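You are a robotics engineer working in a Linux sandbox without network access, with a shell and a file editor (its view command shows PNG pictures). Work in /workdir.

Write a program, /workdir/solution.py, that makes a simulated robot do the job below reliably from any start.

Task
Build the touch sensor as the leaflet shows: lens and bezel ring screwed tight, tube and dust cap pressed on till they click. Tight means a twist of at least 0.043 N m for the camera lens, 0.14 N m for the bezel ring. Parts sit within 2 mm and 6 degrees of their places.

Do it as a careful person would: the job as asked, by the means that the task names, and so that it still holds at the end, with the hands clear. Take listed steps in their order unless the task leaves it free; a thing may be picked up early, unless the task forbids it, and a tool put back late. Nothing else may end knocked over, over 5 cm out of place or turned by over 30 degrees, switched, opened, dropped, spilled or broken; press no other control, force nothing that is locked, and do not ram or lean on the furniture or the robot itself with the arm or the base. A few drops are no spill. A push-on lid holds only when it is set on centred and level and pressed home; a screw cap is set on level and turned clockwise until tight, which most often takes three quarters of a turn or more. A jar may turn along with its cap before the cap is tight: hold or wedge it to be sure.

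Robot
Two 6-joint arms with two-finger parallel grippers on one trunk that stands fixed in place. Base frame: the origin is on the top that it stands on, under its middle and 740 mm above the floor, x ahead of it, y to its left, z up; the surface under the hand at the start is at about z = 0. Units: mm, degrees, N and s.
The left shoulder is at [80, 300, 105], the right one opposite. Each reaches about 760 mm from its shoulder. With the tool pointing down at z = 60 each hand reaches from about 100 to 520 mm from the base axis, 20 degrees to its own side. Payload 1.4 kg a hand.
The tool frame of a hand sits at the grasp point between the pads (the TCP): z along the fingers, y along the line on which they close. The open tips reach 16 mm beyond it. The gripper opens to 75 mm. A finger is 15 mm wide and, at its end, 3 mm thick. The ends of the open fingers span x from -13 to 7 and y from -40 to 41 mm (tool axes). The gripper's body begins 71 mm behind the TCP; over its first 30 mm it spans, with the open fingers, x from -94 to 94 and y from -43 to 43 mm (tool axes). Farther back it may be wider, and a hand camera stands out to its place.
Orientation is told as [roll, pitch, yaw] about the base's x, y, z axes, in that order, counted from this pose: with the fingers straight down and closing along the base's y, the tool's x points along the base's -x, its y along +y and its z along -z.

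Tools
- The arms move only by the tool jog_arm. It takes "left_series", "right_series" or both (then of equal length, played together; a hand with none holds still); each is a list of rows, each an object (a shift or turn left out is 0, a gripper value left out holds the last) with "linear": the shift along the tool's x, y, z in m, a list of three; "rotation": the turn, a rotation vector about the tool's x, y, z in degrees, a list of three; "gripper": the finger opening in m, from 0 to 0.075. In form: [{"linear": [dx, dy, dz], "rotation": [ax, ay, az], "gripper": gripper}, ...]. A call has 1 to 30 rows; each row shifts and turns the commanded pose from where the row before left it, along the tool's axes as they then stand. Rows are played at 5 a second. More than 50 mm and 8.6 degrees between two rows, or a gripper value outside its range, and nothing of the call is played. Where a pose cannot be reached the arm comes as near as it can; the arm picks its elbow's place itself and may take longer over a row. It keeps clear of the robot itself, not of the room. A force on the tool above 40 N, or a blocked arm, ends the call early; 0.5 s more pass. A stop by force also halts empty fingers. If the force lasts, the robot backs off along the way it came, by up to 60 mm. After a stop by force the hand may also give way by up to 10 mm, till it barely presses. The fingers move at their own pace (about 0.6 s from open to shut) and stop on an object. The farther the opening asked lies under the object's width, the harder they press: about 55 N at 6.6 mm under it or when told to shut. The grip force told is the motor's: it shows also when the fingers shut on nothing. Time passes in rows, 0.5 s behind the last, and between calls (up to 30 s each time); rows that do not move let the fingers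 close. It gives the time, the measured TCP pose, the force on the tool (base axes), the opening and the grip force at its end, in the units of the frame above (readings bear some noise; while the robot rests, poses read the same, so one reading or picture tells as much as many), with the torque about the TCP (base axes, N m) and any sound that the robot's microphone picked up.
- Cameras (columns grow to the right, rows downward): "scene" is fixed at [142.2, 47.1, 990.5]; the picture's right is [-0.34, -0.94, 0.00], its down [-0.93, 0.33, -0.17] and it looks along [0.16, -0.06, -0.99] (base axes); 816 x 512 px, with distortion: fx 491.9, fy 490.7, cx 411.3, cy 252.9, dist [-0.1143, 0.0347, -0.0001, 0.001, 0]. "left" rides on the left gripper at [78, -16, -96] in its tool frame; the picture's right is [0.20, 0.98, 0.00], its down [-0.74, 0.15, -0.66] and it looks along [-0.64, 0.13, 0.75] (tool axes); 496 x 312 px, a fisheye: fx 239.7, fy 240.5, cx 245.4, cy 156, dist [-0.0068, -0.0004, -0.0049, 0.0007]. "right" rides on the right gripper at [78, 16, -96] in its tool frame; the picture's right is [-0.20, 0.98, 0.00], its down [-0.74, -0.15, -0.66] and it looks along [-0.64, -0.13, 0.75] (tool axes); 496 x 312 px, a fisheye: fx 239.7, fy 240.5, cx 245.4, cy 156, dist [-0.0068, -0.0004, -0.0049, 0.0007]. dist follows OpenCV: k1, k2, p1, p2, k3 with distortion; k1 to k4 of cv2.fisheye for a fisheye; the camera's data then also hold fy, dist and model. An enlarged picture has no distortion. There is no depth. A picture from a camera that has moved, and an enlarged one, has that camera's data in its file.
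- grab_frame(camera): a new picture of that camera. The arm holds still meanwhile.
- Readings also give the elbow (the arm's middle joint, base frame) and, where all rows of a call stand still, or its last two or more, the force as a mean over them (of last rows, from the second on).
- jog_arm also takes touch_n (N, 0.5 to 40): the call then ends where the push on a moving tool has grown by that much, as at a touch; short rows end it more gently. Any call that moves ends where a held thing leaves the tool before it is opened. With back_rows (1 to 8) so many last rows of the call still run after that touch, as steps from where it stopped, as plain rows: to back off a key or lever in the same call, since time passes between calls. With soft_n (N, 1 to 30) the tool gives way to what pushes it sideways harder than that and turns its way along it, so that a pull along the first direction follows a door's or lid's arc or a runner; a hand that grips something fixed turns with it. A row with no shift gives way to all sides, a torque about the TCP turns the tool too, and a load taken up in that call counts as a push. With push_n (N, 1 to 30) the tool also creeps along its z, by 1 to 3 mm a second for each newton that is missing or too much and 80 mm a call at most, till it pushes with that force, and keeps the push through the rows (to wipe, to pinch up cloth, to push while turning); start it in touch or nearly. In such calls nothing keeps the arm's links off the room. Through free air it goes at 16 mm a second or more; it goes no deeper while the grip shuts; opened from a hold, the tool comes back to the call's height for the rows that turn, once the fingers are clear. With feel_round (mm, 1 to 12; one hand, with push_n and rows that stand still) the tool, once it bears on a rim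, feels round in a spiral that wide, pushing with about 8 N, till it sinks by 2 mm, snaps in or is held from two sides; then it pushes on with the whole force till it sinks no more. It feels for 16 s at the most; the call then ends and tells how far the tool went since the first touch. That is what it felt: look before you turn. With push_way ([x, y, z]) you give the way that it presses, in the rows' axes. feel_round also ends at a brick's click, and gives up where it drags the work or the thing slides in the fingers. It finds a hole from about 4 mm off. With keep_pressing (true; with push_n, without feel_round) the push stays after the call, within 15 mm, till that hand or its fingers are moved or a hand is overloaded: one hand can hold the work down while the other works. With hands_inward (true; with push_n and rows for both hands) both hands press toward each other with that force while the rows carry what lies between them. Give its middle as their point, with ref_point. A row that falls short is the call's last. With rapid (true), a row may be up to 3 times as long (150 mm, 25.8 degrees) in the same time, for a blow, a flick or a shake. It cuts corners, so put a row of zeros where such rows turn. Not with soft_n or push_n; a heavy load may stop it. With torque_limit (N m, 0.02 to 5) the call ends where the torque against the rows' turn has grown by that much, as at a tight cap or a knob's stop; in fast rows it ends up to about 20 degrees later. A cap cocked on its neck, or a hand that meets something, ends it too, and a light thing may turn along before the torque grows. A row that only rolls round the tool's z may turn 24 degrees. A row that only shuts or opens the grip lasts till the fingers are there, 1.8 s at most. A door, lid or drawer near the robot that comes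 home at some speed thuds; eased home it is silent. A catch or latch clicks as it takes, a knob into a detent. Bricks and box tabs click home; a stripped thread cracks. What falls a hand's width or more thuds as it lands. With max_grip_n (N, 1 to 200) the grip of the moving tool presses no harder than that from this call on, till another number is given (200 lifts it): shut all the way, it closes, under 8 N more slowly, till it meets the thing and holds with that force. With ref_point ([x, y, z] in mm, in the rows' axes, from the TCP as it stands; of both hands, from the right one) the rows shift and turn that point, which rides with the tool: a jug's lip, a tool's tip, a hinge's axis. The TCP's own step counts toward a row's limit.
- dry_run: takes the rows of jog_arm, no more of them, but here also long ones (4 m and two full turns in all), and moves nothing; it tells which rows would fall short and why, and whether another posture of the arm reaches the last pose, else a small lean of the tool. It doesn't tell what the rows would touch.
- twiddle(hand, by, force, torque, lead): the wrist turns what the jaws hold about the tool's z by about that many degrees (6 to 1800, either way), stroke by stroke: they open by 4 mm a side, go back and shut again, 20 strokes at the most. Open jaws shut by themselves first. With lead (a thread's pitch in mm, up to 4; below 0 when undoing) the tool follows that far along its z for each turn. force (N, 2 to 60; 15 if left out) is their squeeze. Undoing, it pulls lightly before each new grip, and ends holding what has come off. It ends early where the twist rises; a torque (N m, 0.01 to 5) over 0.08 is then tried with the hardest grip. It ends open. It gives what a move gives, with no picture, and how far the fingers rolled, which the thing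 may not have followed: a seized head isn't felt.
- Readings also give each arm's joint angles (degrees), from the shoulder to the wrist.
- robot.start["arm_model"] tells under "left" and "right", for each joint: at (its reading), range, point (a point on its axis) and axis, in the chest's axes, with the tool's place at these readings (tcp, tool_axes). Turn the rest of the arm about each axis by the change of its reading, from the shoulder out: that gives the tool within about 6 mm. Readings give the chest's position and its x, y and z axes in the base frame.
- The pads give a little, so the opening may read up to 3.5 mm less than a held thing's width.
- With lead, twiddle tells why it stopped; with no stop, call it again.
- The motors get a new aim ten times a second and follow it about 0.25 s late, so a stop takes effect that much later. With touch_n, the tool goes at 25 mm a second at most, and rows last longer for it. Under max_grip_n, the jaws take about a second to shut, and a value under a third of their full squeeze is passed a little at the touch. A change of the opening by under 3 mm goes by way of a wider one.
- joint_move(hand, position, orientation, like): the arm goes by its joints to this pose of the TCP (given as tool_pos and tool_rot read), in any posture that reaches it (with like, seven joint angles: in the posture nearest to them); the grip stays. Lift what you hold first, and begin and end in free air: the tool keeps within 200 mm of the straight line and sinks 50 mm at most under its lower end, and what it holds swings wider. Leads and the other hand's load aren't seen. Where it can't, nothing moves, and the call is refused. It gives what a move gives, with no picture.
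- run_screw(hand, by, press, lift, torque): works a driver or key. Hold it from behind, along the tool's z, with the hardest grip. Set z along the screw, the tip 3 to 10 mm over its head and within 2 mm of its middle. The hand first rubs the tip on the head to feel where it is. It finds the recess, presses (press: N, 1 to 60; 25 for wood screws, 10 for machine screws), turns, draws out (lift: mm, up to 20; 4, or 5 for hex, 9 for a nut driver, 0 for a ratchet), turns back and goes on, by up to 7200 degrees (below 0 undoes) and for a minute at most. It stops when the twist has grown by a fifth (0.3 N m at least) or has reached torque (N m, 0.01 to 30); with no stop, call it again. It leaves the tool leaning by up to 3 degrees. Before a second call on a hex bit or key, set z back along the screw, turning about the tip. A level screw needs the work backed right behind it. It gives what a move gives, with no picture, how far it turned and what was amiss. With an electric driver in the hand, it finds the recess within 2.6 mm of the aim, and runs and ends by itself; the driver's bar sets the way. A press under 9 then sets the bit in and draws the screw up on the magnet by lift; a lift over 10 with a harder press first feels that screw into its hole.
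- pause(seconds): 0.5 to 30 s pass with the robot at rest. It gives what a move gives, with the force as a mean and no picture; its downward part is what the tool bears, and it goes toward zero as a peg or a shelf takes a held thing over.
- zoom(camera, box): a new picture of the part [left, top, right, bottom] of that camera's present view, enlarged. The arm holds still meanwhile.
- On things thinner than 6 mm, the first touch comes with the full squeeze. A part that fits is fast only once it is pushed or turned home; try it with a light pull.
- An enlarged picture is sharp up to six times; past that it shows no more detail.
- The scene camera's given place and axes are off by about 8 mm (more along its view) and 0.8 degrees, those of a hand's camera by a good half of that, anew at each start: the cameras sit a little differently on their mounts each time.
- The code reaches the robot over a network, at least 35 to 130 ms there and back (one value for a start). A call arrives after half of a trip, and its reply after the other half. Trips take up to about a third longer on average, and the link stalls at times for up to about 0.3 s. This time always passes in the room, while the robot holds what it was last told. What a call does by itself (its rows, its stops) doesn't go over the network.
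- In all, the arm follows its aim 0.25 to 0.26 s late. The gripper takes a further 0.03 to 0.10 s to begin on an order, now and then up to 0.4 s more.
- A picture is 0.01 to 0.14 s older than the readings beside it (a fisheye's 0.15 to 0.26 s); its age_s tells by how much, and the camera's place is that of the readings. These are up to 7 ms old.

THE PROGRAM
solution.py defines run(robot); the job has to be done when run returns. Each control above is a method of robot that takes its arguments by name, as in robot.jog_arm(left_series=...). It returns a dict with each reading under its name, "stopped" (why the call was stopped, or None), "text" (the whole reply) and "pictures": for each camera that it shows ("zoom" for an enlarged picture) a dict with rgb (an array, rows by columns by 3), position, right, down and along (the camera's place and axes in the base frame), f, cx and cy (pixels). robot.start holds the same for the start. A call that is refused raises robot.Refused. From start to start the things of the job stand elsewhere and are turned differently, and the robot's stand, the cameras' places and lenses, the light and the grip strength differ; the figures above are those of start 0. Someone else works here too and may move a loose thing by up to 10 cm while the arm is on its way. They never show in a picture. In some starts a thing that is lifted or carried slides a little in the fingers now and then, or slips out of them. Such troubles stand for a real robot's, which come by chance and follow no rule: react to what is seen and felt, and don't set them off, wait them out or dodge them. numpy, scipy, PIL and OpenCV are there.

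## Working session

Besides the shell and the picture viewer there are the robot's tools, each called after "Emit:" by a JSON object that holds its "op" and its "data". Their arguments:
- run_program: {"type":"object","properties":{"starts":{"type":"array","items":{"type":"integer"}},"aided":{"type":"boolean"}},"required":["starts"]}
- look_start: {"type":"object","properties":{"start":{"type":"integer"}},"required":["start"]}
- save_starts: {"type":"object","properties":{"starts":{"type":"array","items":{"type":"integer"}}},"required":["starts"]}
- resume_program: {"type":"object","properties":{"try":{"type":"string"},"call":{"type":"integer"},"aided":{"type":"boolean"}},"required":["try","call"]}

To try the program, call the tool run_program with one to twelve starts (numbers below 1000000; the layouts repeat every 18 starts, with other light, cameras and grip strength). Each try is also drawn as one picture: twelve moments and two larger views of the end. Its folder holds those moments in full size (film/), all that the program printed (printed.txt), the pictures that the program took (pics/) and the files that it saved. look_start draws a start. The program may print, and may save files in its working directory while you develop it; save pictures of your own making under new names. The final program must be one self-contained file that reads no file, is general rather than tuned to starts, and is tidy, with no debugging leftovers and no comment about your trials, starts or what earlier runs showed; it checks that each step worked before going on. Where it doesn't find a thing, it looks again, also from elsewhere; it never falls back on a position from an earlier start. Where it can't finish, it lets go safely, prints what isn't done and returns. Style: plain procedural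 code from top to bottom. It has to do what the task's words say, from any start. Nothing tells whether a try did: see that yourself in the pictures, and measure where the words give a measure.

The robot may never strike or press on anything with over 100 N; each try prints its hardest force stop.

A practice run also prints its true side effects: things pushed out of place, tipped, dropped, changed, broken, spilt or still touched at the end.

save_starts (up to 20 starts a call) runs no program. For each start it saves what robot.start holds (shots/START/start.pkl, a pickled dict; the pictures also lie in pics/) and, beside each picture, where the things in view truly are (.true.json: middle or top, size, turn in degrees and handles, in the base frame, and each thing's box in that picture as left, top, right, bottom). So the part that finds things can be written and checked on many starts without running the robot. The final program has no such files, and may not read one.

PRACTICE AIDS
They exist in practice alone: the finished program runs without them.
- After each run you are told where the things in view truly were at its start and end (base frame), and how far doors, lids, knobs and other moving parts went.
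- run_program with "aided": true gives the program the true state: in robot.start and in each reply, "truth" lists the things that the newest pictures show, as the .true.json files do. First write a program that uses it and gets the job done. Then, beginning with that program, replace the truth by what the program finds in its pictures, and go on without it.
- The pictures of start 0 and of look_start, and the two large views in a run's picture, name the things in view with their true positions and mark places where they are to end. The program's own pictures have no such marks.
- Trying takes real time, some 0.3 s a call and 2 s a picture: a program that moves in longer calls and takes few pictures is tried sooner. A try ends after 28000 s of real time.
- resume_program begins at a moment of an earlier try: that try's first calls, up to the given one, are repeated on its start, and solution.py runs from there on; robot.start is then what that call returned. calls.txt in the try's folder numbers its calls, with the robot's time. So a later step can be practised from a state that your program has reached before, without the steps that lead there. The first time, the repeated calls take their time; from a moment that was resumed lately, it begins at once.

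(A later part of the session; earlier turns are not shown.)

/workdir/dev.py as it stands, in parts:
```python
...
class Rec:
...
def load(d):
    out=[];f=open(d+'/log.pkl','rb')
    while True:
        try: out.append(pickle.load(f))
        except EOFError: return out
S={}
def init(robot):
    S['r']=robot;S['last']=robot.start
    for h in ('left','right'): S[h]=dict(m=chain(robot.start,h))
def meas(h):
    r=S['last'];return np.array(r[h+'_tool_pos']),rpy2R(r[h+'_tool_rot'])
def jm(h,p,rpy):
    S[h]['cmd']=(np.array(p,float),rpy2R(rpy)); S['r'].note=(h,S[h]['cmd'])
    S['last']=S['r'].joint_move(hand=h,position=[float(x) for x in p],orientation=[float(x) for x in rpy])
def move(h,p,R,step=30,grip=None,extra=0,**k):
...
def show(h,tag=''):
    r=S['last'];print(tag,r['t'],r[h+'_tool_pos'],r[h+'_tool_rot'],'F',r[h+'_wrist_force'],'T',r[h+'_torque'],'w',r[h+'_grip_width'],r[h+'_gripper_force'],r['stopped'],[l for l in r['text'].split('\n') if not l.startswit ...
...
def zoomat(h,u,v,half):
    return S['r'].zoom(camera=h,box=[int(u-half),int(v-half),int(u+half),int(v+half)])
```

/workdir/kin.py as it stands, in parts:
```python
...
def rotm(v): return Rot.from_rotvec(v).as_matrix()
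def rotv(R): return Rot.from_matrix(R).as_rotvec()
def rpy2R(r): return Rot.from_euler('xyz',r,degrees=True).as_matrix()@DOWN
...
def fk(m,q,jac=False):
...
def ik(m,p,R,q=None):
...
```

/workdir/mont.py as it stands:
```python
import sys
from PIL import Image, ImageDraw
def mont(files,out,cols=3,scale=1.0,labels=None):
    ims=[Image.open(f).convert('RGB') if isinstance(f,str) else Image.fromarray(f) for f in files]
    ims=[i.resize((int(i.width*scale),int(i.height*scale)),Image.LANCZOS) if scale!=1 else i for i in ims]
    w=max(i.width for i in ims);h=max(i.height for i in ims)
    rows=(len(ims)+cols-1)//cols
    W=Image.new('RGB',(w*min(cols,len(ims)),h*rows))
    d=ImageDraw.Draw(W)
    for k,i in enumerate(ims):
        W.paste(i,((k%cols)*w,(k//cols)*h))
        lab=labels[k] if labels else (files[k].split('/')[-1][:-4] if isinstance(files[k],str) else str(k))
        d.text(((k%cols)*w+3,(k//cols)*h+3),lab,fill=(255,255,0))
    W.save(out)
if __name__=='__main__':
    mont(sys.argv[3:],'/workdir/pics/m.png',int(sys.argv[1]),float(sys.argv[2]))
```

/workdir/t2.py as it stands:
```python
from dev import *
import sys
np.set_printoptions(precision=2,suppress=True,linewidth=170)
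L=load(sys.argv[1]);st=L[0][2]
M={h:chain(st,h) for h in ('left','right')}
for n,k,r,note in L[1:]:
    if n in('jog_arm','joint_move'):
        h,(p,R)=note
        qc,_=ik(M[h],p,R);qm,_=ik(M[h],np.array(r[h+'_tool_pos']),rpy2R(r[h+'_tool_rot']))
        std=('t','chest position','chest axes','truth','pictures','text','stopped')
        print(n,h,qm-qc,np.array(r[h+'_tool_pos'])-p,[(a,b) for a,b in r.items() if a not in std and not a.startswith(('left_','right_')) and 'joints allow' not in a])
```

View /workdir/pics/m.png

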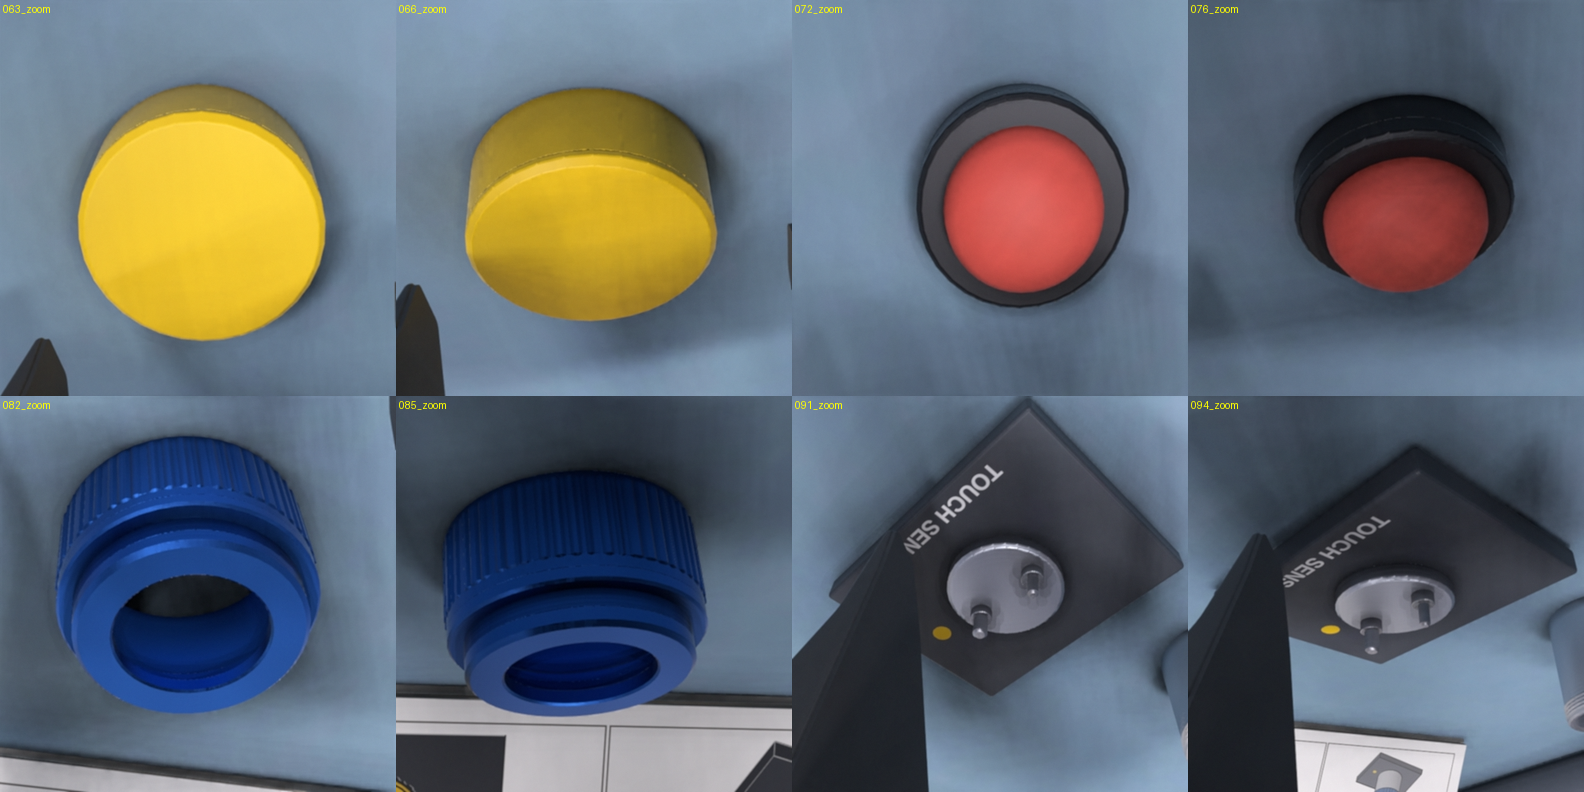

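```bash
cd /workdir
cat > vis.py <<'E'
import numpy as np, cv2
from kin import rotm, rotv
def cam_axes(pic):
    u,_,vt=np.linalg.svd(np.array([pic['right'],pic['down'],pic['along']]).T); return u@vt
def prep(pic,sigma=1.0):
    g=np.log(pic['rgb'].astype(np.float32)+12)
    g=cv2.GaussianBlur(g,(0,0),sigma)
    return dict(pic,C=cam_axes(pic),gx=cv2.Sobel(g,cv2.CV_32F,1,0,ksize=3)/8,gy=cv2.Sobel(g,cv2.CV_32F,0,1,ksize=3)/8)
def project(v,P):
    X=(P-v['position'])@v['C']
    return np.stack([v['f']*X[...,0]/X[...,2]+v['cx'],v['f']*X[...,1]/X[...,2]+v['cy']],-1)
def sample(img,uv):
    sh=uv.shape[:-1]; n=int(np.prod(sh)); w=1024; pad=(-n)%w
    m=np.concatenate([uv.reshape(-1,2),np.zeros((pad,2))]).astype(np.float32).reshape(-1,w,2)
    o=cv2.remap(img,m,None,cv2.INTER_LINEAR,borderMode=cv2.BORDER_CONSTANT)
    return o.reshape((-1,)+img.shape[2:])[:n].reshape(sh+img.shape[2:])
def strength(v,uv,n):
    d=sample(v['gx'],uv)*n[...,:1]+sample(v['gy'],uv)*n[...,1:]
    return np.sqrt((d*d).mean(-1))
def circle(r,z,n=90,c=(0,0)):
    a=np.arange(n)*2*np.pi/n
    return np.c_[c[0]+r*np.cos(a),c[1]+r*np.sin(a),np.full(n,z)],np.c_[-np.sin(a),np.cos(a),np.zeros(n)]
def normals(v,P,T):
    uv=project(v,P);d=project(v,P+0.05*T)-uv
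    d/=np.linalg.norm(d,axis=-1,keepdims=True)+1e-12
    return uv,np.stack([d[...,1],-d[...,0]],-1)
E
cat > t3.py <<'E'
from dev import *; from vis import *; from mont import mont
from scipy.optimize import minimize
L=load('runs/004_start0');st=L[0][2]
Z=[r['pictures']['zoom'] for n,k,r,_ in L[1:] if n=='zoom']
pickle.dump(Z,open('z4.pkl','wb'))
ims=[]
for i in (0,1,2,3,4,5):
    im=(255*(Z[i]['rgb']/255.)**0.55).astype(np.uint8)
    ims.append(im)
mont([cv2.resize(ims[2][120:400,60:380],None,fx=3,fy=3,interpolation=cv2.INTER_CUBIC),cv2.resize(ims[3][140:420,60:380],None,fx=3,fy=3,interpolation=cv2.INTER_CUBIC)],'pics/m.png',2)
E
python3 t3.py
```

```text
(no output)
```

View /workdir/pics/m.png

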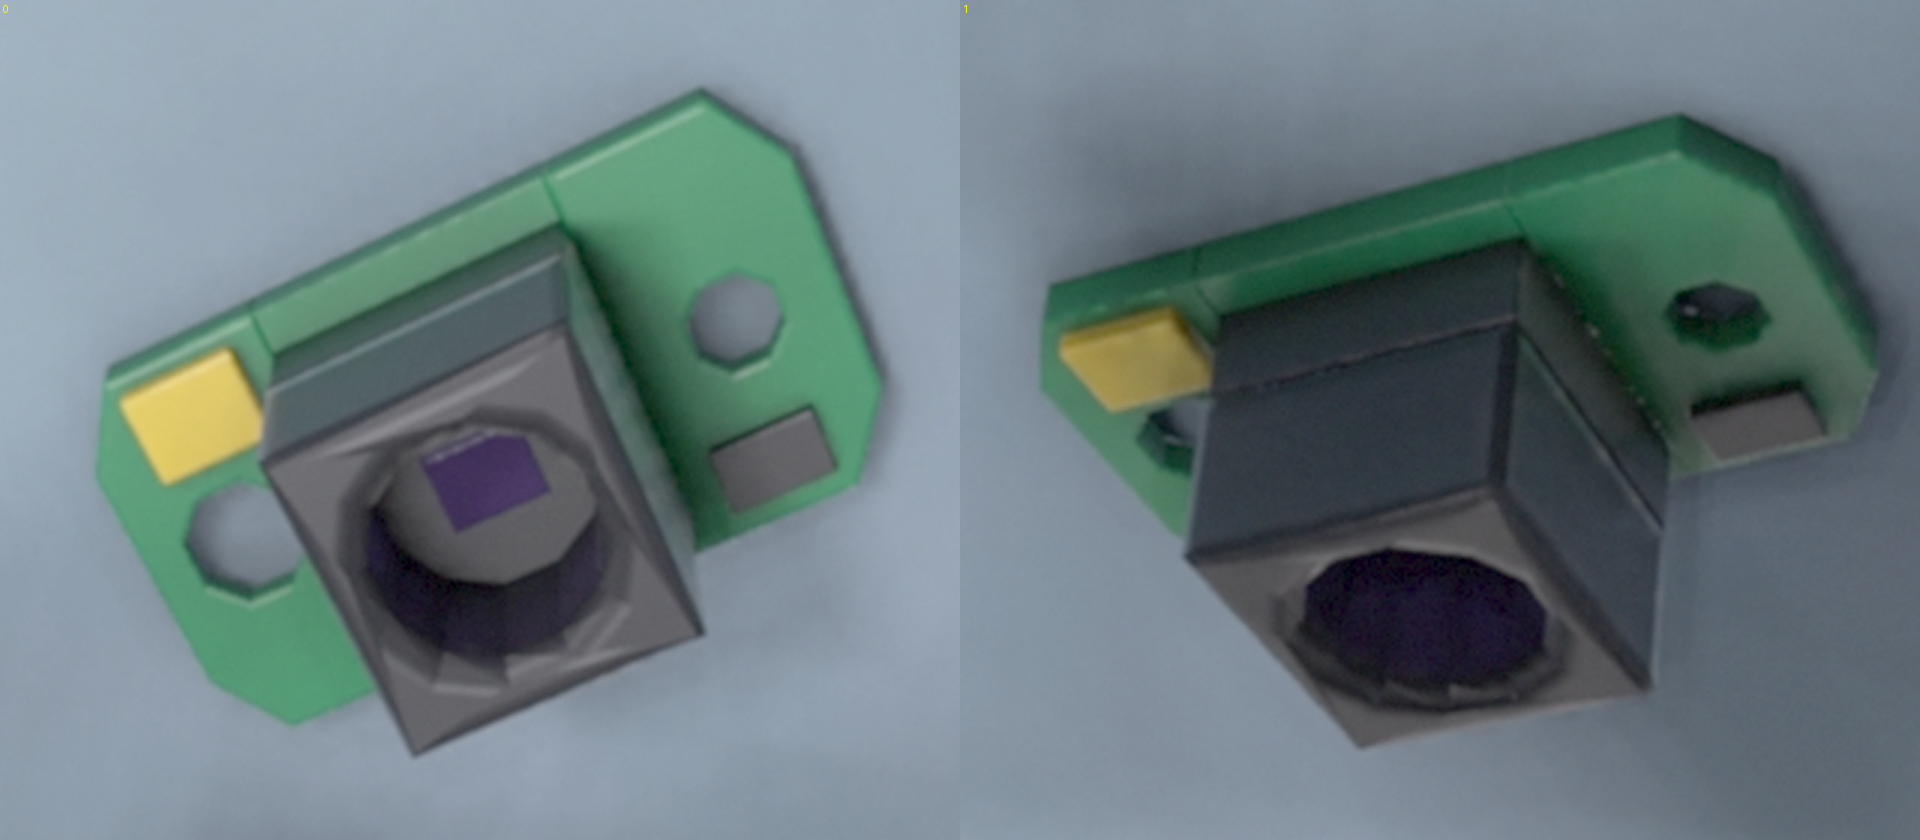

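```bash
cd /workdir; cat >> vis.py <<'E'

def outline(shape,eye,gap=1.2):
    """points and tangents of a shape's edges in its own frame, eye in that frame"""
    P,T,I=[],[],[]
    k=0
    for r,z,*c in shape.get('rings',()):
        p,t=circle(r,z,max(12,int(2*np.pi*r/gap)),c or (0,0));P.append(p);T.append(t);I.append(np.full(len(p),k));k+=1
    lines=[np.array(l,float) for l in shape.get('lines',())]
    for r,z0,z1,*c in shape.get('walls',()):
        c=np.array(c or (0,0),float);d=eye[:2]-c;L=np.hypot(*d)
        for s in (1,-1):
            a=np.arctan2(d[1],d[0])+s*np.arccos(min(1,r/max(L,1e-6)))
            xy=c+r*np.array([np.cos(a),np.sin(a)])
            lines.append(np.array([[*xy,z0],[*xy,z1]]))
    for a,b in lines:
        L=np.linalg.norm(b-a);n=max(2,int(L/gap));s=(np.arange(n)+.5)/n
        P.append(a+s[:,None]*(b-a));T.append(np.tile((b-a)/L,(n,1)));I.append(np.full(n,k));k+=1
    return np.vstack(P),np.vstack(T),np.concatenate(I)
def inside(shape,X,m=0.0):
    hit=np.zeros(X.shape[:-1],bool)
    for r0,r1,z0,z1,*c in shape.get('tubes',()):
        c=c or (0,0);r=np.hypot(X[...,0]-c[0],X[...,1]-c[1])
        hit|=(r>(r0-m if r0 else -1))&(r<r1+m)&(X[...,2]>z0-m)&(X[...,2]<z1+m)
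    for hx,hy,z0,z1 in shape.get('boxes',()):
        hit|=(np.abs(X[...,0])<hx+m)&(np.abs(X[...,1])<hy+m)&(X[...,2]>z0-m)&(X[...,2]<z1+m)
    return hit
STEPS=np.r_[np.arange(0.7,12,0.7),np.arange(12,90,1.5)]
def seen(v,shape,c,R,others=(),gap=1.2):
    eye=R.T@(v['position']-c)
    P,T,I=outline(shape,eye,gap)
    d=eye-P;d/=np.linalg.norm(d,axis=1)[:,None]
    X=P[:,None]+STEPS[:,None]*d[:,None]
    ok=~inside(shape,X,-0.2).any(1)
    for s2,c2,R2 in others:
        ok&=~inside(s2,(X@R.T+c-c2)@R2,0.8).any(1)
    return P[ok],T[ok],I[ok]
def sat(s,s0=0.02): return s/(s+s0)
def score(v,P,T,c,R):
    uv,n=normals(v,P@R.T+c,T@R.T)
    return sat(strength(v,uv,n)).mean(-1)
def match(v,W,Tw,reach):
    uv,n=normals(v,W,Tw)
    o=np.arange(-reach-1,reach+1.01,0.5)
    s=strength(v,uv[:,None]+o[:,None]*n[:,None],n[:,None])
    pk=(s[:,1:-1]>=s[:,:-2])&(s[:,1:-1]>s[:,2:])
    val=np.where(pk,sat(s[:,1:-1])*np.exp(-0.5*(o[1:-1]/(0.7*reach))**2),0)
    j=val.argmax(1)+1;i=np.arange(len(j))
    a,b,c=s[i,j-1],s[i,j],s[i,j+1]
    off=o[j]+0.25*(a-c)/np.minimum(a-2*b+c,-1e-9)
    h,w=v['gx'].shape[:2]
    good=(val.max(1)>0)&(uv[:,0]>3)&(uv[:,0]<w-4)&(uv[:,1]>3)&(uv[:,1]<h-4)
    return uv,n,np.where(good,off,0),np.where(good,sat(b)**2,0)
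def jac(v,W,n,c):
    X=(W-v['position'])@v['C']
    g=v['f']/X[:,2:]*np.c_[n,-(n*X[:,:2]).sum(1)/X[:,2]]@v['C'].T
    return np.c_[g,np.cross(W-c,g)]
def refine(v,shape,c,R,reaches=(12,8,8,5,5,3,3,2,2),prior=(10,10,10,5,5,5),others=()):
    c0,R0=c.copy(),R.copy();lam=1/np.r_[prior[:3],np.radians(prior[3:])]**2
    for reach in reaches:
        P,T,I=seen(v,shape,c,R,others);W=P@R.T+c
        uv,n,off,w=match(v,W,T@R.T,reach);Jm=jac(v,W,n,c)
        e0=np.r_[c-c0,rotv(R@R0.T)];d=np.zeros(6)
        for _ in range(4):
            ww=w/(1+((off-Jm@d)/(0.25*reach))**2)**2/(reach)**2
            d=np.linalg.solve(Jm.T@(Jm*ww[:,None])+np.diag(lam),Jm.T@(ww*off)-lam*e0)
        c=c+d[:3];R=rotm(d[3:])@R
    P,T,I=seen(v,shape,c,R,others)
    return c,R,score(v,P,T,c,R)
def draw(v,shape,c,R,others=(),scale=2,gamma=.6):
    im=cv2.resize((255*(v['rgb']/255.)**gamma).astype(np.uint8),None,fx=scale,fy=scale,interpolation=cv2.INTER_CUBIC)
    P,T,I=seen(v,shape,c,R,others)
    for u in (project(v,P@R.T+c)+.5)*scale-.5:
        cv2.circle(im,tuple(int(round(x*16)) for x in u),16,(255,0,255),-1,cv2.LINE_AA,4)
    return im
def coarse(v,shape,c,R,span=24,step=1.5,zs=(-8,-4,0,4,8)):
    P,T,I=seen(v,shape,c,R,gap=2.5)
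    g=np.arange(-span,span+.1,step);best=[]
    los=(c-v['position']);los/=-los[2]
    for z in zs:
        D=np.stack(np.meshgrid(g,g,[0]),-1).reshape(-1,1,3)-los*z
        s=score(v,P,T,c+D,R);k=s.argmax();best.append((s[k],c+D[k,0]))
    return best
E
cat > t4.py <<'E'
from dev import *; from vis import *; from mont import mont
np.set_printoptions(precision=2,suppress=True,linewidth=170)
L=load('runs/004_start0');st=L[0][2];TR={t['name']:t for t in st['truth']}
Z=pickle.load(open('z4.pkl','rb'))
SH={'light ring':(dict(rings=[(24.4,14)]),(0,1)),'camera lens':(dict(rings=[(7,20),(6,20)]),(4,5)),'acrylic disc':(dict(rings=[(18,14),(18,0)]),(6,7)),
'dust cap':(dict(rings=[(28,0),(28,19.5),(26.5,21)],walls=[(28,0,19)],tubes=[(0,28,0,19.5)]),(12,13)),'gel dome':(dict(rings=[(21.5,0),(21.5,10)],tubes=[(0,21.5,0,10)]),(14,15)),'bezel ring':(dict(rings=[(28.3,0),(16,34),(24,34)],tubes=[(16,24,0,34),(16,28.3,0,24)]),(16,17))}
ims=[];out={}
for n,(sh,ids) in SH.items():
    for i in ids:
        v=prep(Z[i]);vb=prep(Z[i],3)
        c=np.array(TR[n]['centre']);c[2]=0
        res=[]
        for tx in (-4,0,4):
          for ty in (-4,0,4):
            R=rotm(np.radians([tx,ty,0]))
            s,cc=max(coarse(vb,sh,c,R),key=lambda x:x[0])
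            res.append(refine(v,sh,cc,R))
        cc,R,s=max(res,key=lambda x:x[2])
        print(n,i,cc-c,np.degrees(R[:2,2]),s);ims.append(draw(v,sh,cc,R,scale=1));out[i]=(cc,R)
mont(ims,'pics/m.png',4);pickle.dump(out,open('p4.pkl','wb'))
E
time python3 t4.py
```

```text
light ring 0 [0.25 0.78 2.92] [-1.96  0.55] 0.8987482879809566
light ring 1 [ 2.5   2.55 -4.11] [-0.54 -1.85] 0.6787178163405225
camera lens 4 [-7.18 -8.27  4.58] [-2.24  1.55] 0.9002128987523305
camera lens 5 [ -6.4  -10.12   6.53] [-0.44  3.79] 0.9178758485358839
acrylic disc 6 [-4.67 -4.73 -0.05] [-3.41 -0.96] 0.6580761528071902
acrylic disc 7 [-4.78 -6.46  5.21] [-0.54  1.75] 0.6623140739532489
dust cap 12 [ 1.02 -0.33 -1.47] [-0.66 -0.01] 0.8177198665937945
dust cap 13 [ 1.83 -1.55  0.63] [-1.   -1.58] 0.8145546713219951
gel dome 14 [-2.93  6.25 -3.02] [-0.41 -0.65] 0.8795285757584218
gel dome 15 [ 0.08  4.37 -0.48] [ 1.38 -2.27] 0.741457708744421
bezel ring 16 [-1.05 -3.42 -0.68] [0.27 0.11] 0.7209302299696407
bezel ring 17 [ 1.97 -3.76  1.27] [ 0.67 -2.71] 0.8377908412267634
real	0m32.206s
user	0m31.752s
sys	0m2.063s
```

View /workdir/pics/m.png

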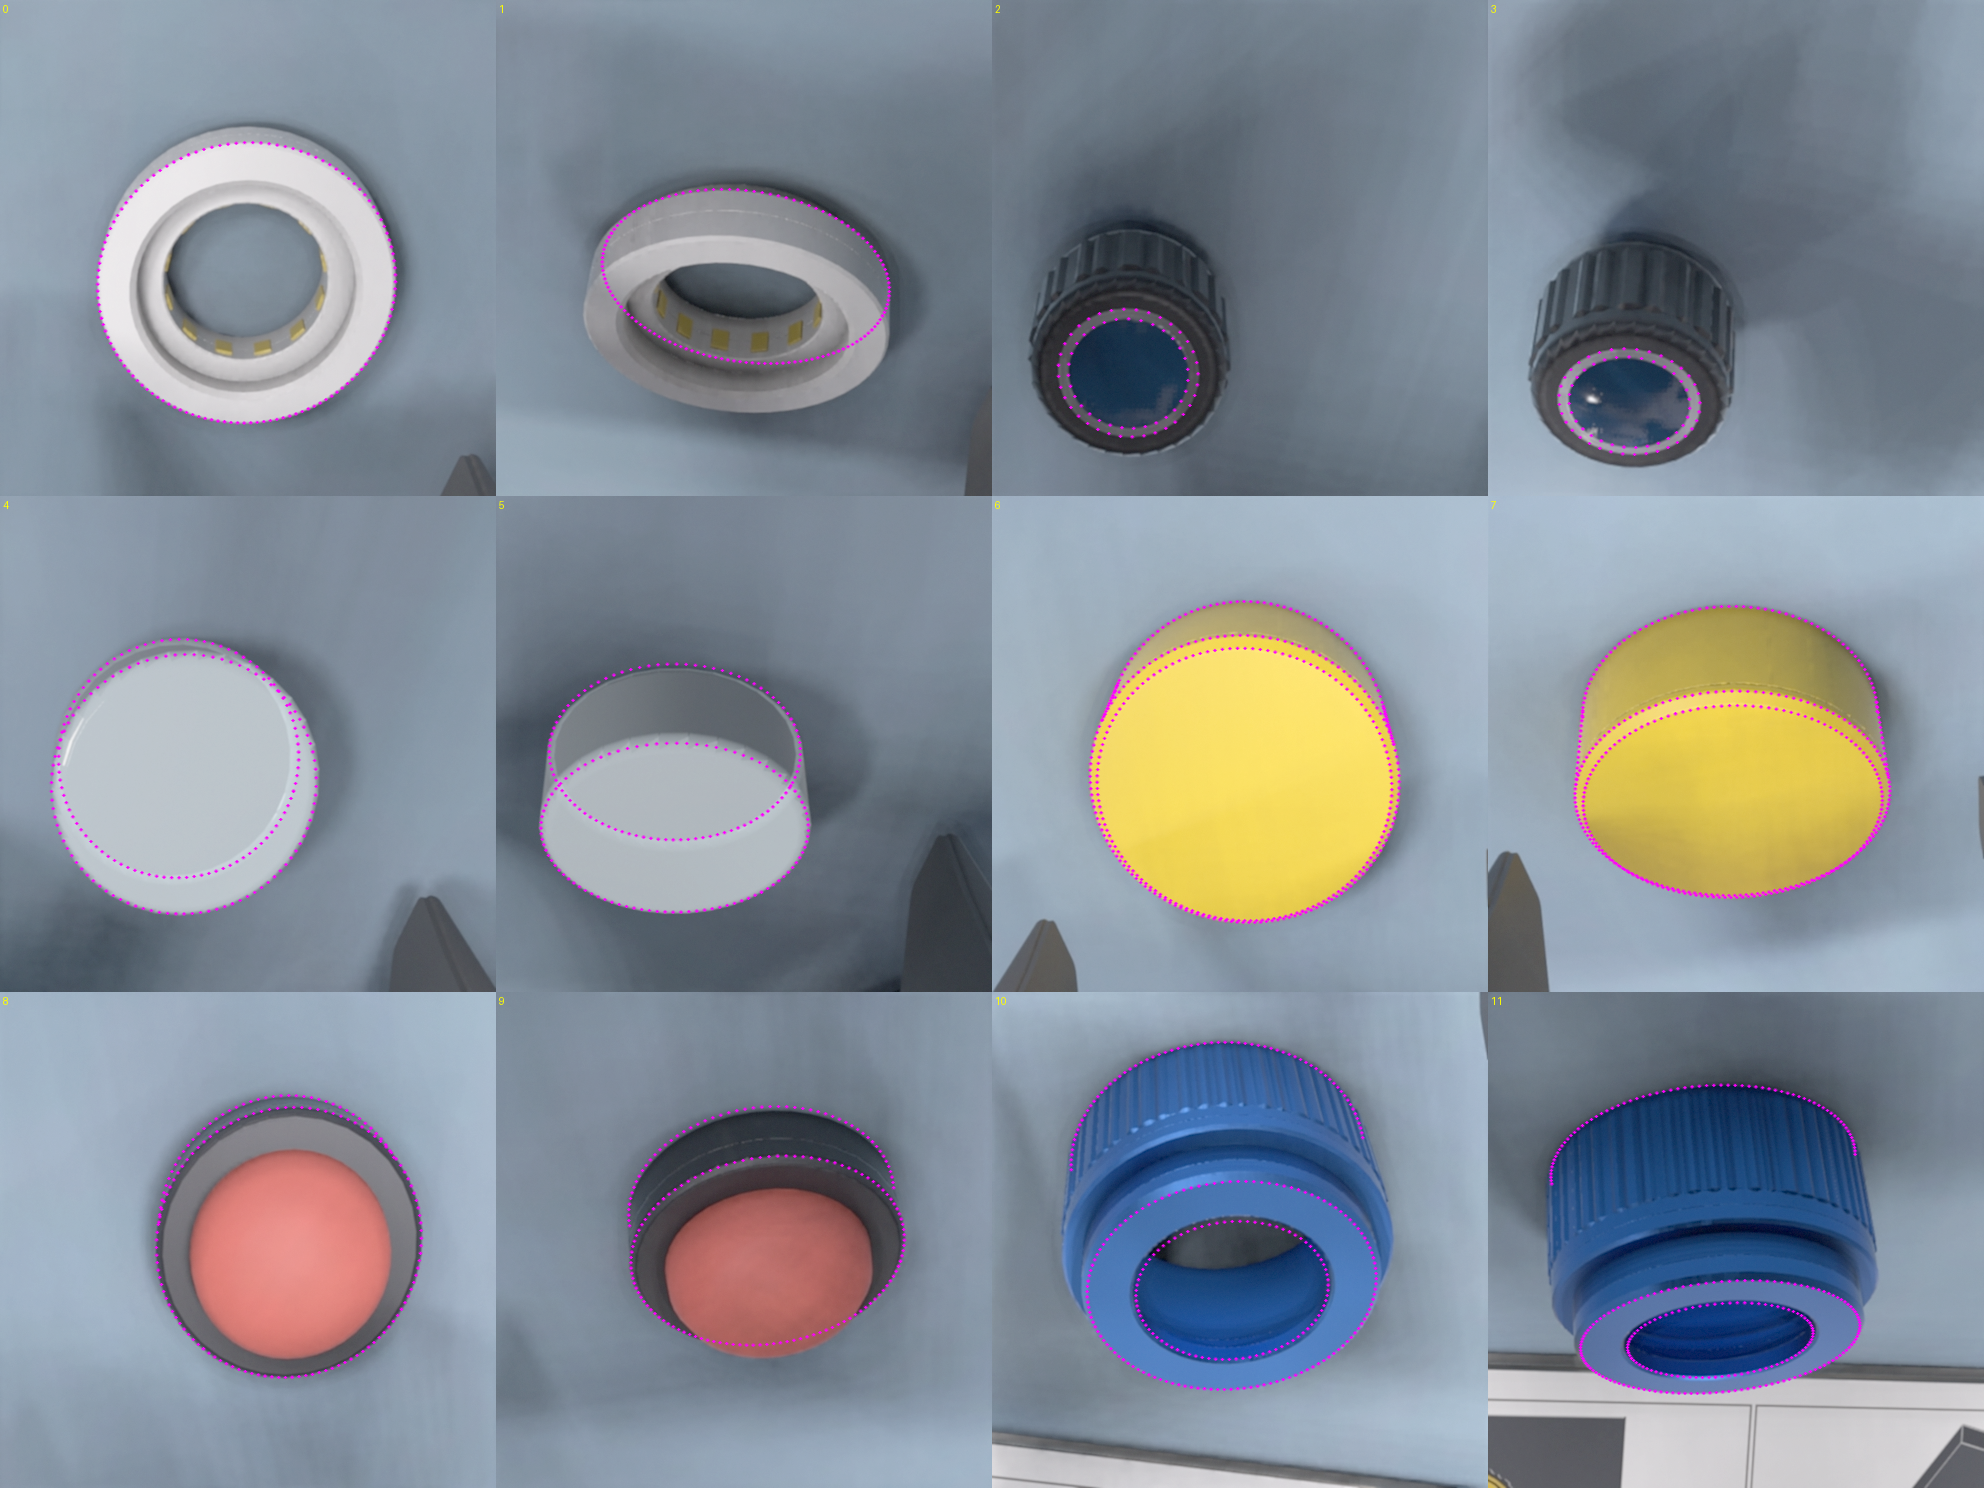

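```bash
cd /workdir; cat >> dev.py <<'E'
def campose(h):
    pm,Rm=meas(h);sg=1 if h=='left' else -1
    C=Rm@np.array([[.2*sg,.98,0],[-.74,.15*sg,-.66],[-.64,.13*sg,.75]]).T
    return pm+Rm@np.array([78,-16*sg,-96]),C
def zoomto(h,c,rad):
    cam,C=campose(h);x=C.T@(np.array(c)-cam);th=np.arccos(x[2]/np.linalg.norm(x));uv=np.array([245.4,156])+240*th*x[:2]/np.linalg.norm(x[:2])
    half=min(240*rad/np.linalg.norm(x),uv[1],312-uv[1])
    return zoomat(h,uv[0],uv[1],half)['pictures']['zoom']
def grip(h,w,rows=1,**k):
    S['r'].note=(h,S[h]['cmd'])
    S['last']=S['r'].jog_arm(**{h+'_series':[{'gripper':w/1000}]*rows},**k)
def moveq(h,q,**k):
    return move(h,*fk(S[h]['m'],q),**k)
def cmdq(h): return ik(S[h]['m'],*S[h]['cmd'])[0]
E
cat > solution.py <<'E'
import sys; sys.path.insert(0,'/workdir')
from dev import *
def run(robot):
    robot=Rec(robot); init(robot)
    jm('left',[300,200,125],[0,0,0]); jm('right',[300,-250,130],[0,0,0])
    for h in ('left','right'):
        for w in (75,45,20,0):
            grip(h,w,2); zoomto(h,meas(h)[0]+meas(h)[1]@[0,0,0],max(30,w/2+18))
    move('left',[270,90,125],rpy2R([0,0,0]));show('left')
    jm('right',[270,0,160],[0,-49,90]);show('right')
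    for yaw,w in ((0,0),(-45,40),(-90,40),(-90,0)):
        move('left',[270,90,125],rpy2R([0,0,yaw]),grip=w,extra=3);show('left')
        zoomto('right',meas('left')[0]+[0,0,10],45)
    jm('right',[300,-300,130],[0,0,0])
    h='left'
    move(h,[290,90,90],rpy2R([0,0,-40]),extra=4);show(h,'ident')
    q0=cmdq(h)
    for j,amp in ((0,1),(1,3),(2,3),(3,1.5),(4,1.5),(5,1.5)):
        for a in (1,.33,-.33,-1,-.33,.33,0):
            q=q0.copy();q[j]+=a*amp;moveq(h,q,extra=2)
    move(h,[290,90,25],rpy2R([0,0,-40]),extra=4);show(h,'low')
    for z in (15,5,-5,-15,-25,-35,-45,-30,-15,0,15,30):
        move(h,[290,90,z],rpy2R([0,0,-40]),step=4,extra=3);show(h,f'press {z}')
    move(h,[290,90,-10],rpy2R([0,0,-40]),step=4,touch_n=5);show(h,'touch')
    S['last']=robot.pause(seconds=1);show(h)
    S['last']=robot.jog_arm(left_series=[{'linear':[0,0,0]}]*8,push_n=15);show(h,'push15')
    S['last']=robot.pause(seconds=1);show(h)
    S['last']=robot.jog_arm(left_series=[{'linear':[0,0,0]}]*8,push_n=30,keep_pressing=True);show(h,'push30')
    S['last']=robot.pause(seconds=1);show(h)
    S['last']=robot.jog_arm(left_series=[{'linear':[0,0,-0.01]}]*5);show(h,'up50')
    jm('left',[300,200,125],[0,0,0])
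E
```

```text
(no output)
```

Emit:
{"op": "run_program", "data": {"starts": [0,18], "aided": true}}

```text
start 0: the program ran to its end; ended at 121 s after 93 calls; force stops 0; side effects: none; picture: runs/005_start0/film.png
truly, at the start (base frame, mm): sensor foot middle [358.0, -3.0, 15.0], turned -7.0 degrees; camera board middle [309.0, 174.0, 8.0], turned -80.0 degrees; light ring middle [304.0, 269.0, 7.0], turned 170.0 degrees; acrylic disc middle [236.0, 30.0, 7.0], turned 119.0 degrees; gel dome middle [285.0, -178.0, 11.0], turned 111.0 degrees; camera lens middle [112.0, 124.0, 10.0], turned -34.0 degrees; sensor tube middle [372.0, 90.0, 24.0], turned 102.0 degrees; bezel ring middle [463.0, -118.0, 17.0], turned 176.0 degrees; dust cap middle [256.0, -365.0, 11.0], turned 76.0 degrees; lens holder middle [255.0, 205.0, 6.0], turned -90.0 degrees; first sensor tote middle [560.0, 460.0, 38.0], turned -90.0 degrees; second sensor tote middle [560.0, -460.0, 38.0], turned -90.0 degrees; leaflet middle [634.0, -14.0, 133.0], turned -85.0 degrees
truly, at the end (base frame, mm): sensor foot middle [358.0, -3.0, 15.0], turned -7.0 degrees; camera board middle [309.0, 174.0, 8.0], turned -80.0 degrees; light ring middle [304.0, 269.0, 7.0], turned 170.0 degrees; acrylic disc middle [236.0, 30.0, 7.0], turned 119.0 degrees; gel dome middle [285.0, -178.0, 11.0], turned 111.0 degrees; camera lens middle [112.0, 124.0, 10.0], turned -34.0 degrees; sensor tube middle [372.0, 90.0, 24.0], turned 102.0 degrees; bezel ring middle [463.0, -118.0, 17.0], turned 176.0 degrees; dust cap middle [256.0, -365.0, 11.0], turned 76.0 degrees; lens holder middle [255.0, 205.0, 6.0], turned -90.0 degrees; second sensor tote middle [560.0, -460.0, 38.0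], turned -90.0 degrees; first sensor tote middle [560.0, 460.0, 38.0], turned -90.0 degrees; leaflet middle [634.0, -14.0, 133.0], turned -85.0 degrees
.9, 99.6, 16.0] [-0.6, -0.4, -2.1] F [1.1, -0.4, 6.6] T [0.03, -0.03, 0.01] w 0.0 42.7 None []
press -5 88.8 [286.3, 100.0, 15.5] [-0.6, -0.4, -2.0] F [1.3, -0.1, 13.7] T [0.04, -0.07, 0.01] w 0.0 42.6 None []
press -15 90.7 [286.3, 99.8, 14.6] [-0.8, -0.5, -2.0] F [1.6, 0.2, 19.4] T [0.08, -0.07, -0.03] w 0.0 42.4 None []
press -25 92.5 [286.1, 99.7, 13.7] [-0.8, -0.5, -2.0] F [0.9, 0.7, 25.7] T [0.11, -0.1, 0.02] w 0.0 42.2 None []
press -35 94.4 [284.3, 100.6, 12.2] [-0.9, -0.2, -2.1] F [0.2, 1.7, 30.0] T [0.11, -0.15, 0.0] w 0.0 42.3 None []
press -45 96.2 [283.5, 101.0, 8.8] [-0.9, 0.2, -2.1] F [0.5, 2.5, 34.0] T [0.11, -0.14, 0.01] w 0.0 42.4 None []
press -30 98.3 [285.0, 99.9, 13.2] [-1.3, -0.5, -2.1] F [0.1, 1.6, 28.7] T [0.07, -0.12, 0.03] w 0.0 42.5 None []
press -15 100.4 [286.0, 99.7, 14.5] [-1.4, -0.6, -2.1] F [-0.4, 0.7, 18.0] T [0.04, -0.08, 0.01] w 0.0 42.5 None []
press 0 102.5 [286.1, 100.1, 15.5] [-1.5, -0.6, -2.1] F [-0.8, 0.3, 9.0] T [0.01, -0.07, 0.0] w 0.0 42.1 None []
press 15 104.5 [283.9, 102.7, 17.3] [-0.6, -0.1, -2.1] F [-1.4, 1.8, -1.0] T [0.01, 0.0, -0.01] w 0.0 42.1 None []
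press 30 106.6 [282.0, 104.3, 26.6] [0.1, 0.9, -2.1] F [-0.5, 0.6, -0.8] T [0.01, -0.03, -0.02] w 0.0 42.3 None []
STOPPED stopped in row 9 (left hand): the force on the tool changed by as much as was asked; the commanded pose now lies on the row's line, as far along as the tool got
touch 109.0 [287.1, 100.6, 16.6] [-0.7, -0.2, -2.0] F [1.6, -0.9, 2.8] T [0.02, -0.03, -0.01] w 0.0 42.3 stopped in row 9 (left hand): the force on the tool changed by as much as was asked; the commanded pose now lies on the row's line, as far along as the tool got ["stopped in row 9 (left hand): the force on the tool changed by as much as was asked; the commanded pose now lies on the row's line, as far along as the tool got"]
 110.6 [286.4, 100.5, 16.8] [-0.6, -0.1, -2.1] F [-0.2, 0.6, 1.0] T [-0.01, -0.01, -0.03] w 0.0 42.7 None []
push15 112.9 [287.2, 100.3, 15.3] [-0.7, -0.2, -2.1] F [1.6, -0.1, 16.3] T [0.01, -0.06, -0.03] w 0.0 41.8 None []
 114.5 [287.2, 100.3, 15.3] [-0.7, -0.2, -2.1] F [1.8, 0.7, 16.2] T [0.06, -0.06, 0.0] w 0.0 42.4 None []
push30 116.8 [285.5, 101.6, 12.3] [-0.9, -0.3, -2.1] F [0.3, 2.1, 27.7] T [0.1, -0.15, 0.02] w 0.0 42.7 None []
 118.5 [285.4, 101.3, 12.3] [-0.9, -0.2, -2.1] F [-0.1, 3.0, 28.0] T [0.12, -0.14, 0.0] w 0.0 42.6 None []
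up50 120.1 [286.0, 100.8, 16.4] [-1.0, -0.4, -2.1] F [-1.2, 1.5, 0.2] T [-0.02, -0.03, -0.02] w 0.0 42.9 None []

start 18: the program crashed; ended at 21 s after 29 calls; force stops 0; side effects: none; picture: runs/005_start18/film.png
truly, at the start (base frame, mm): sensor foot middle [358.0, -3.0, 15.0], turned -7.0 degrees; camera board middle [309.0, 174.0, 8.0], turned -80.0 degrees; light ring middle [304.0, 269.0, 7.0], turned 170.0 degrees; acrylic disc middle [236.0, 30.0, 7.0], turned 119.0 degrees; gel dome middle [285.0, -178.0, 11.0], turned 111.0 degrees; camera lens middle [112.0, 124.0, 10.0], turned -34.0 degrees; sensor tube middle [372.0, 90.0, 24.0], turned 102.0 degrees; bezel ring middle [463.0, -118.0, 17.0], turned 176.0 degrees; dust cap middle [256.0, -365.0, 11.0], turned 76.0 degrees; lens holder middle [255.0, 205.0, 6.0], turned -90.0 degrees; first sensor tote middle [560.0, 460.0, 38.0], turned -90.0 degrees; second sensor tote middle [560.0, -460.0, 38.0], turned -90.0 degrees; leaflet middle [634.0, -14.0, 133.0], turned -85.0 degrees
truly, at the end (base frame, mm): sensor foot middle [358.0, -3.0, 15.0], turned -7.0 degrees; camera board middle [309.0, 174.0, 8.0], turned -80.0 degrees; light ring middle [304.0, 269.0, 7.0], turned 170.0 degrees; acrylic disc middle [236.0, 30.0, 7.0], turned 119.0 degrees; camera lens middle [112.0, 124.0, 10.0], turned -34.0 degrees; sensor tube middle [372.0, 90.0, 24.0], turned 102.0 degrees; bezel ring middle [463.0, -118.0, 17.0], turned 176.0 degrees; dust cap middle [256.0, -365.0, 11.0], turned 76.0 degrees; lens holder middle [255.0, 205.0, 6.0], turned -90.0 degrees; leaflet middle [634.0, -14.0, 133.0], turned -85.0 degrees
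 13.5 [268.4, 93.2, 125.1] [-0.6, 0.1, -1.8] F [-0.9, 1.4, -1.4] T [-0.01, -0.02, -0.08] w 0.0 41.6 None []
 14.7 [268.2, -10.4, 151.8] [5.7, -44.6, 81.2] F [1.2, 3.0, 0.3] T [-0.12, -0.05, -0.02] w 0.0 42.9 None []
 16.1 [268.5, 90.7, 125.3] [-0.6, 0.0, -0.5] F [-2.3, 1.2, -0.9] T [-0.01, -0.02, -0.05] w 0.0 42.7 None []
 18.5 [268.5, 90.7, 125.1] [-0.5, -0.4, -44.0] F [-1.5, 1.7, -0.4] T [-0.02, 0.02, 0.02] w 39.9 0.1 None []
 19.5 [269.3, 90.9, 125.0] [-0.4, -0.5, -50.7] F [-1.4, 1.0, -1.3] T [0.01, -0.02, 0.01] w 39.9 0.1 None []
 21.1 [269.5, 90.9, 125.1] [-0.4, -0.5, -51.0] F [-0.8, 1.0, -1.4] T [-0.02, 0.0, 0.02] w 0.0 42.4 None []
Traceback (most recent call last):
  File "solution.py", line 14, in run
    jm('right',[300,-300,130],[0,0,0])
    ~~^^^^^^^^^^^^^^^^^^^^^^^^^^^^^^^^
  File "/workdir/dev.py", line 26, in jm
    S['last']=S['r'].joint_move(hand=h,position=[float(x) for x in p],orientation=[float(x) for x in rpy])
              ~~~~~~~~~~~~~~~~~^^^^^^^^^^^^^^^^^^^^^^^^^^^^^^^^^^^^^^^^^^^^^^^^^^^^^^^^^^^^^^^^^^^^^^^^^^^
  File "/workdir/dev.py", line 9, in call
    r=getattr(s.r,n)(**k)
Refused: it found no way there; nothing moved
```

```bash
cd /workdir; ls -ld --time-style=full-iso runs/*/printed.txt runs/*/solution.py | tail -4; d=$(ls -d runs/*_start0 | tail -1); python3 mont.py 4 1 $(ls $d/pics/*zoom.png); python3 t2.py $d | tail -n +15 | cut -c1-150
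```

```text
-rw-r--r-- 1 agent agent  3487 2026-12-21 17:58:31.280103324 +0000 runs/005_start0/printed.txt
-rw-r--r-- 1 agent agent  1643 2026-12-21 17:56:06.319689670 +0000 runs/005_start0/solution.py
-rw-r--r-- 1 agent agent  1577 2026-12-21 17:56:43.596098170 +0000 runs/005_start18/printed.txt
-rw-r--r-- 1 agent agent  1643 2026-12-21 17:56:03.959918511 +0000 runs/005_start18/solution.py
jog_arm left [-4.96  1.36 -1.86 -0.07 -0.45 34.64] [-1.9  2.1  0.3] [('left hand out of reach, approached as far as the arm can', 'row 2 (row 2: the a
jog_arm left [-4.9   1.57 -1.88 -0.05 -0.44 33.9 ] [-1.6  2.2 -0.6] []
joint_move right [ 0.25 -0.91  1.29 -3.1  -1.92 -2.55] [ 7.3  4.7 -3.3] []
jog_arm left [-5.38 -4.49  5.03 -0.46 -0.42 31.42] [-6.2 11.2  3.7] []
jog_arm left [-6.08 -4.39  5.   -0.44 -0.47 31.52] [-3.6  13.78  3.4 ] []
jog_arm left [-5.6  -4.44  4.97 -0.45 -0.42 31.63] [-5.19 11.82  3.7 ] []
jog_arm left [-5.09 -4.45  4.93 -0.4  -0.42 31.69] [-7.1   9.67  3.9 ] []
jog_arm left [-5.25 -4.55  5.86 -0.73 -0.39 31.65] [-9.03 12.05  0.7 ] []
jog_arm left [-5.78 -4.52  5.86 -0.75 -0.39 31.89] [-7.   13.97  0.6 ] []
jog_arm left [-6.26 -4.45  5.8  -0.69 -0.45 31.87] [-5.29 15.82  0.5 ] []
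jog_arm left [-5.95 -4.44  5.79 -0.69 -0.45 31.84] [-6.4 14.6  0.5] []
jog_arm left [-6.23 -5.45  5.98 -1.49 -0.89 31.74] [-3.92 12.91  5.03] []
jog_arm left [-6.03 -3.56  5.91 -1.32 -0.76 31.85] [-5.28 13.1  -4.27] []
jog_arm left [-5.71 -3.41  5.77 -1.23  0.03 31.89] [-4.66 13.44 -5.24] []
jog_arm left [-5.42 -3.51  5.73 -1.18  0.86 32.45] [-4.09 13.76 -5.37] []
jog_arm left [-5.44 -5.4   5.81 -1.35  0.72 32.34] [-3.86 13.24  3.96] []
jog_arm left [-5.66 -5.67  5.87 -1.41  0.03 32.34] [-4.18 12.4   5.73] []
jog_arm left [-5.67 -4.75  5.91 -1.38  0.03 32.33] [-4.6 12.8  0.9] []
jog_arm left [-5.47 -4.78  5.66 -1.73 -1.11 32.4 ] [-6.19  6.81  1.77] []
jog_arm left [-5.67 -4.82  7.03 -1.58 -0.99 32.32] [-10.38  12.81  -2.66] []
jog_arm left [-5.78 -4.73  6.94 -1.53 -0.27 32.32] [-7.78 15.35 -2.92] []
jog_arm left [-5.82 -4.7   7.27 -1.53  0.85 32.25] [-6.09 19.61 -4.7 ] []
jog_arm left [-5.61 -4.72  5.88 -1.6   0.74 32.38] [-2.38 13.85  0.58] []
jog_arm left [-5.53 -4.71  5.32 -1.63  0.14 32.37] [-2.18  9.91  2.54] []
jog_arm left [-5.65 -4.78  6.33 -1.61  0.28 32.35] [-5.1 13.9 -0.8] []
jog_arm left [-5.58 -4.74  6.32 -2.5  -0.03 32.32] [-3.24 10.2  -1.64] []
jog_arm left [-5.69 -4.68  6.25 -1.56  0.02 32.31] [-5.36 13.21 -0.89] []
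jog_arm left [-5.77 -4.67  6.2  -0.84  0.11 32.33] [-6.94 15.69 -0.23] []
jog_arm left [-5.78 -4.71  6.27 -0.67  0.17 32.32] [-7.38 16.82 -0.13] []
jog_arm left [-5.73 -4.69  6.24 -1.58  0.12 32.37] [-4.74 13.79 -0.73] []
jog_arm left [-5.58 -4.72  6.25 -2.11  0.06 32.42] [-3.86 11.41 -1.09] []
jog_arm left [-5.52 -4.74  6.27 -1.69  0.11 32.38] [-5.3 12.6 -0.7] []
jog_arm left [-5.59 -4.7   6.23 -1.11 -0.7  32.31] [-8.62 12.67 -0.72] []
jog_arm left [-5.71 -4.62  6.09 -1.16  0.14 32.29] [-5.86 14.43 -0.49] []
jog_arm left [-5.6  -4.73  6.19 -1.24  0.83 32.3 ] [-4.94 15.47 -0.32] []
jog_arm left [-5.7  -4.75  6.26 -1.71  0.67 32.3 ] [-3.28 14.33 -0.3 ] []
jog_arm left [-5.68 -4.71  6.24 -1.54 -0.23 32.33] [-5.64 12.67 -0.32] []
jog_arm left [-5.64 -4.66  6.21 -1.5  -0.77 32.36] [-6.96 11.43 -0.59] []
jog_arm left [-5.54 -4.67  6.17 -1.51 -0.36 32.36] [-6.3 11.8 -0.4] []
jog_arm left [-5.48 -4.66  6.19 -1.54 -0.36 31.92] [-5.77 11.59 -0.5 ] []
jog_arm left [-5.52 -4.67  6.2  -1.54 -0.36 32.89] [-6.16 11.19 -0.5 ] []
jog_arm left [-5.52 -4.7   6.21 -1.52 -0.36 33.08] [-6.75 11.31 -0.4 ] []
jog_arm left [-5.5  -4.68  6.19 -1.51 -0.36 33.4 ] [-7.25 11.13 -0.4 ] []
jog_arm left [-5.53 -4.68  6.19 -1.51 -0.36 32.46] [-6.65 11.81 -0.4 ] []
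jog_arm left [-5.45 -4.74  6.25 -1.59 -0.3  31.95] [-6.26 11.79 -0.4 ] []
jog_arm left [-5.48 -4.77  6.28 -1.6  -0.3  32.42] [-6.5 11.7 -0.4] []
jog_arm left [-5.36 -4.76  5.13 -1.17 -0.29 32.43] [-4.   9.1  5.4] []
jog_arm left [-5.5  -4.88  4.73 -0.8  -0.32 32.4 ] [-2.8  9.   7.9] []
jog_arm left [-5.42 -5.18  4.48  0.03 -0.27 32.48] [-4.1  9.6 11. ] []
jog_arm left [-5.53 -6.04  3.37  2.   -0.27 32.47] [-3.7 10.  20.5] []
jog_arm left [-5.55 -7.1   2.59  3.64 -0.38 32.45] [-3.7  9.8 29.6] []
jog_arm left [-5.52 -8.09  1.74  5.49 -0.37 32.48] [-3.9  9.7 38.7] []
jog_arm left [-5.57 -9.29  1.36  7.25 -0.63 32.33] [-5.7 10.6 47.2] []
jog_arm left [ -5.66 -10.04   0.87   8.83  -0.86  32.24] [-6.5 11.  53.8] []
jog_arm left [-5.63 -9.03  1.92  5.96 -0.79 32.27] [-5.   9.9 43.2] []
jog_arm left [-5.72 -7.47  3.11  3.07 -0.82 32.19] [-4.   9.7 29.5] []
jog_arm left [-5.82 -6.19  4.74  0.11 -0.9  32.08] [-3.9 10.1 15.5] []
jog_arm left [-5.73 -4.92  6.24 -1.75 -0.44 32.17] [-6.1 12.7  2.3] []
jog_arm left [-5.75 -3.96  6.41 -1.66 -0.42 32.15] [-8.  14.3 -3.4] []
jog_arm left [-5.79 -6.46  2.5   3.41 -0.47 32.21] [-2.9 10.6 26.6] [('stopped in row 9 (left hand)', "the force on the tool changed by as much as was
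jog_arm left [-5.75 -6.29  2.58  3.15 -0.47 32.16] [-2.8 10.3 25.3] []
jog_arm left [-5.81 -6.62  3.76  2.1  -0.58 32.09] [-4.5 11.6 22.3] []
jog_arm left [-5.76 -6.93  3.14  2.89 -0.6  32.14] [-4.  10.8 26.4] []
joint_move left [ 0.28  0.17  0.24 -3.68 -0.09  2.45] [13.1 -8.2 -3.8] []
```

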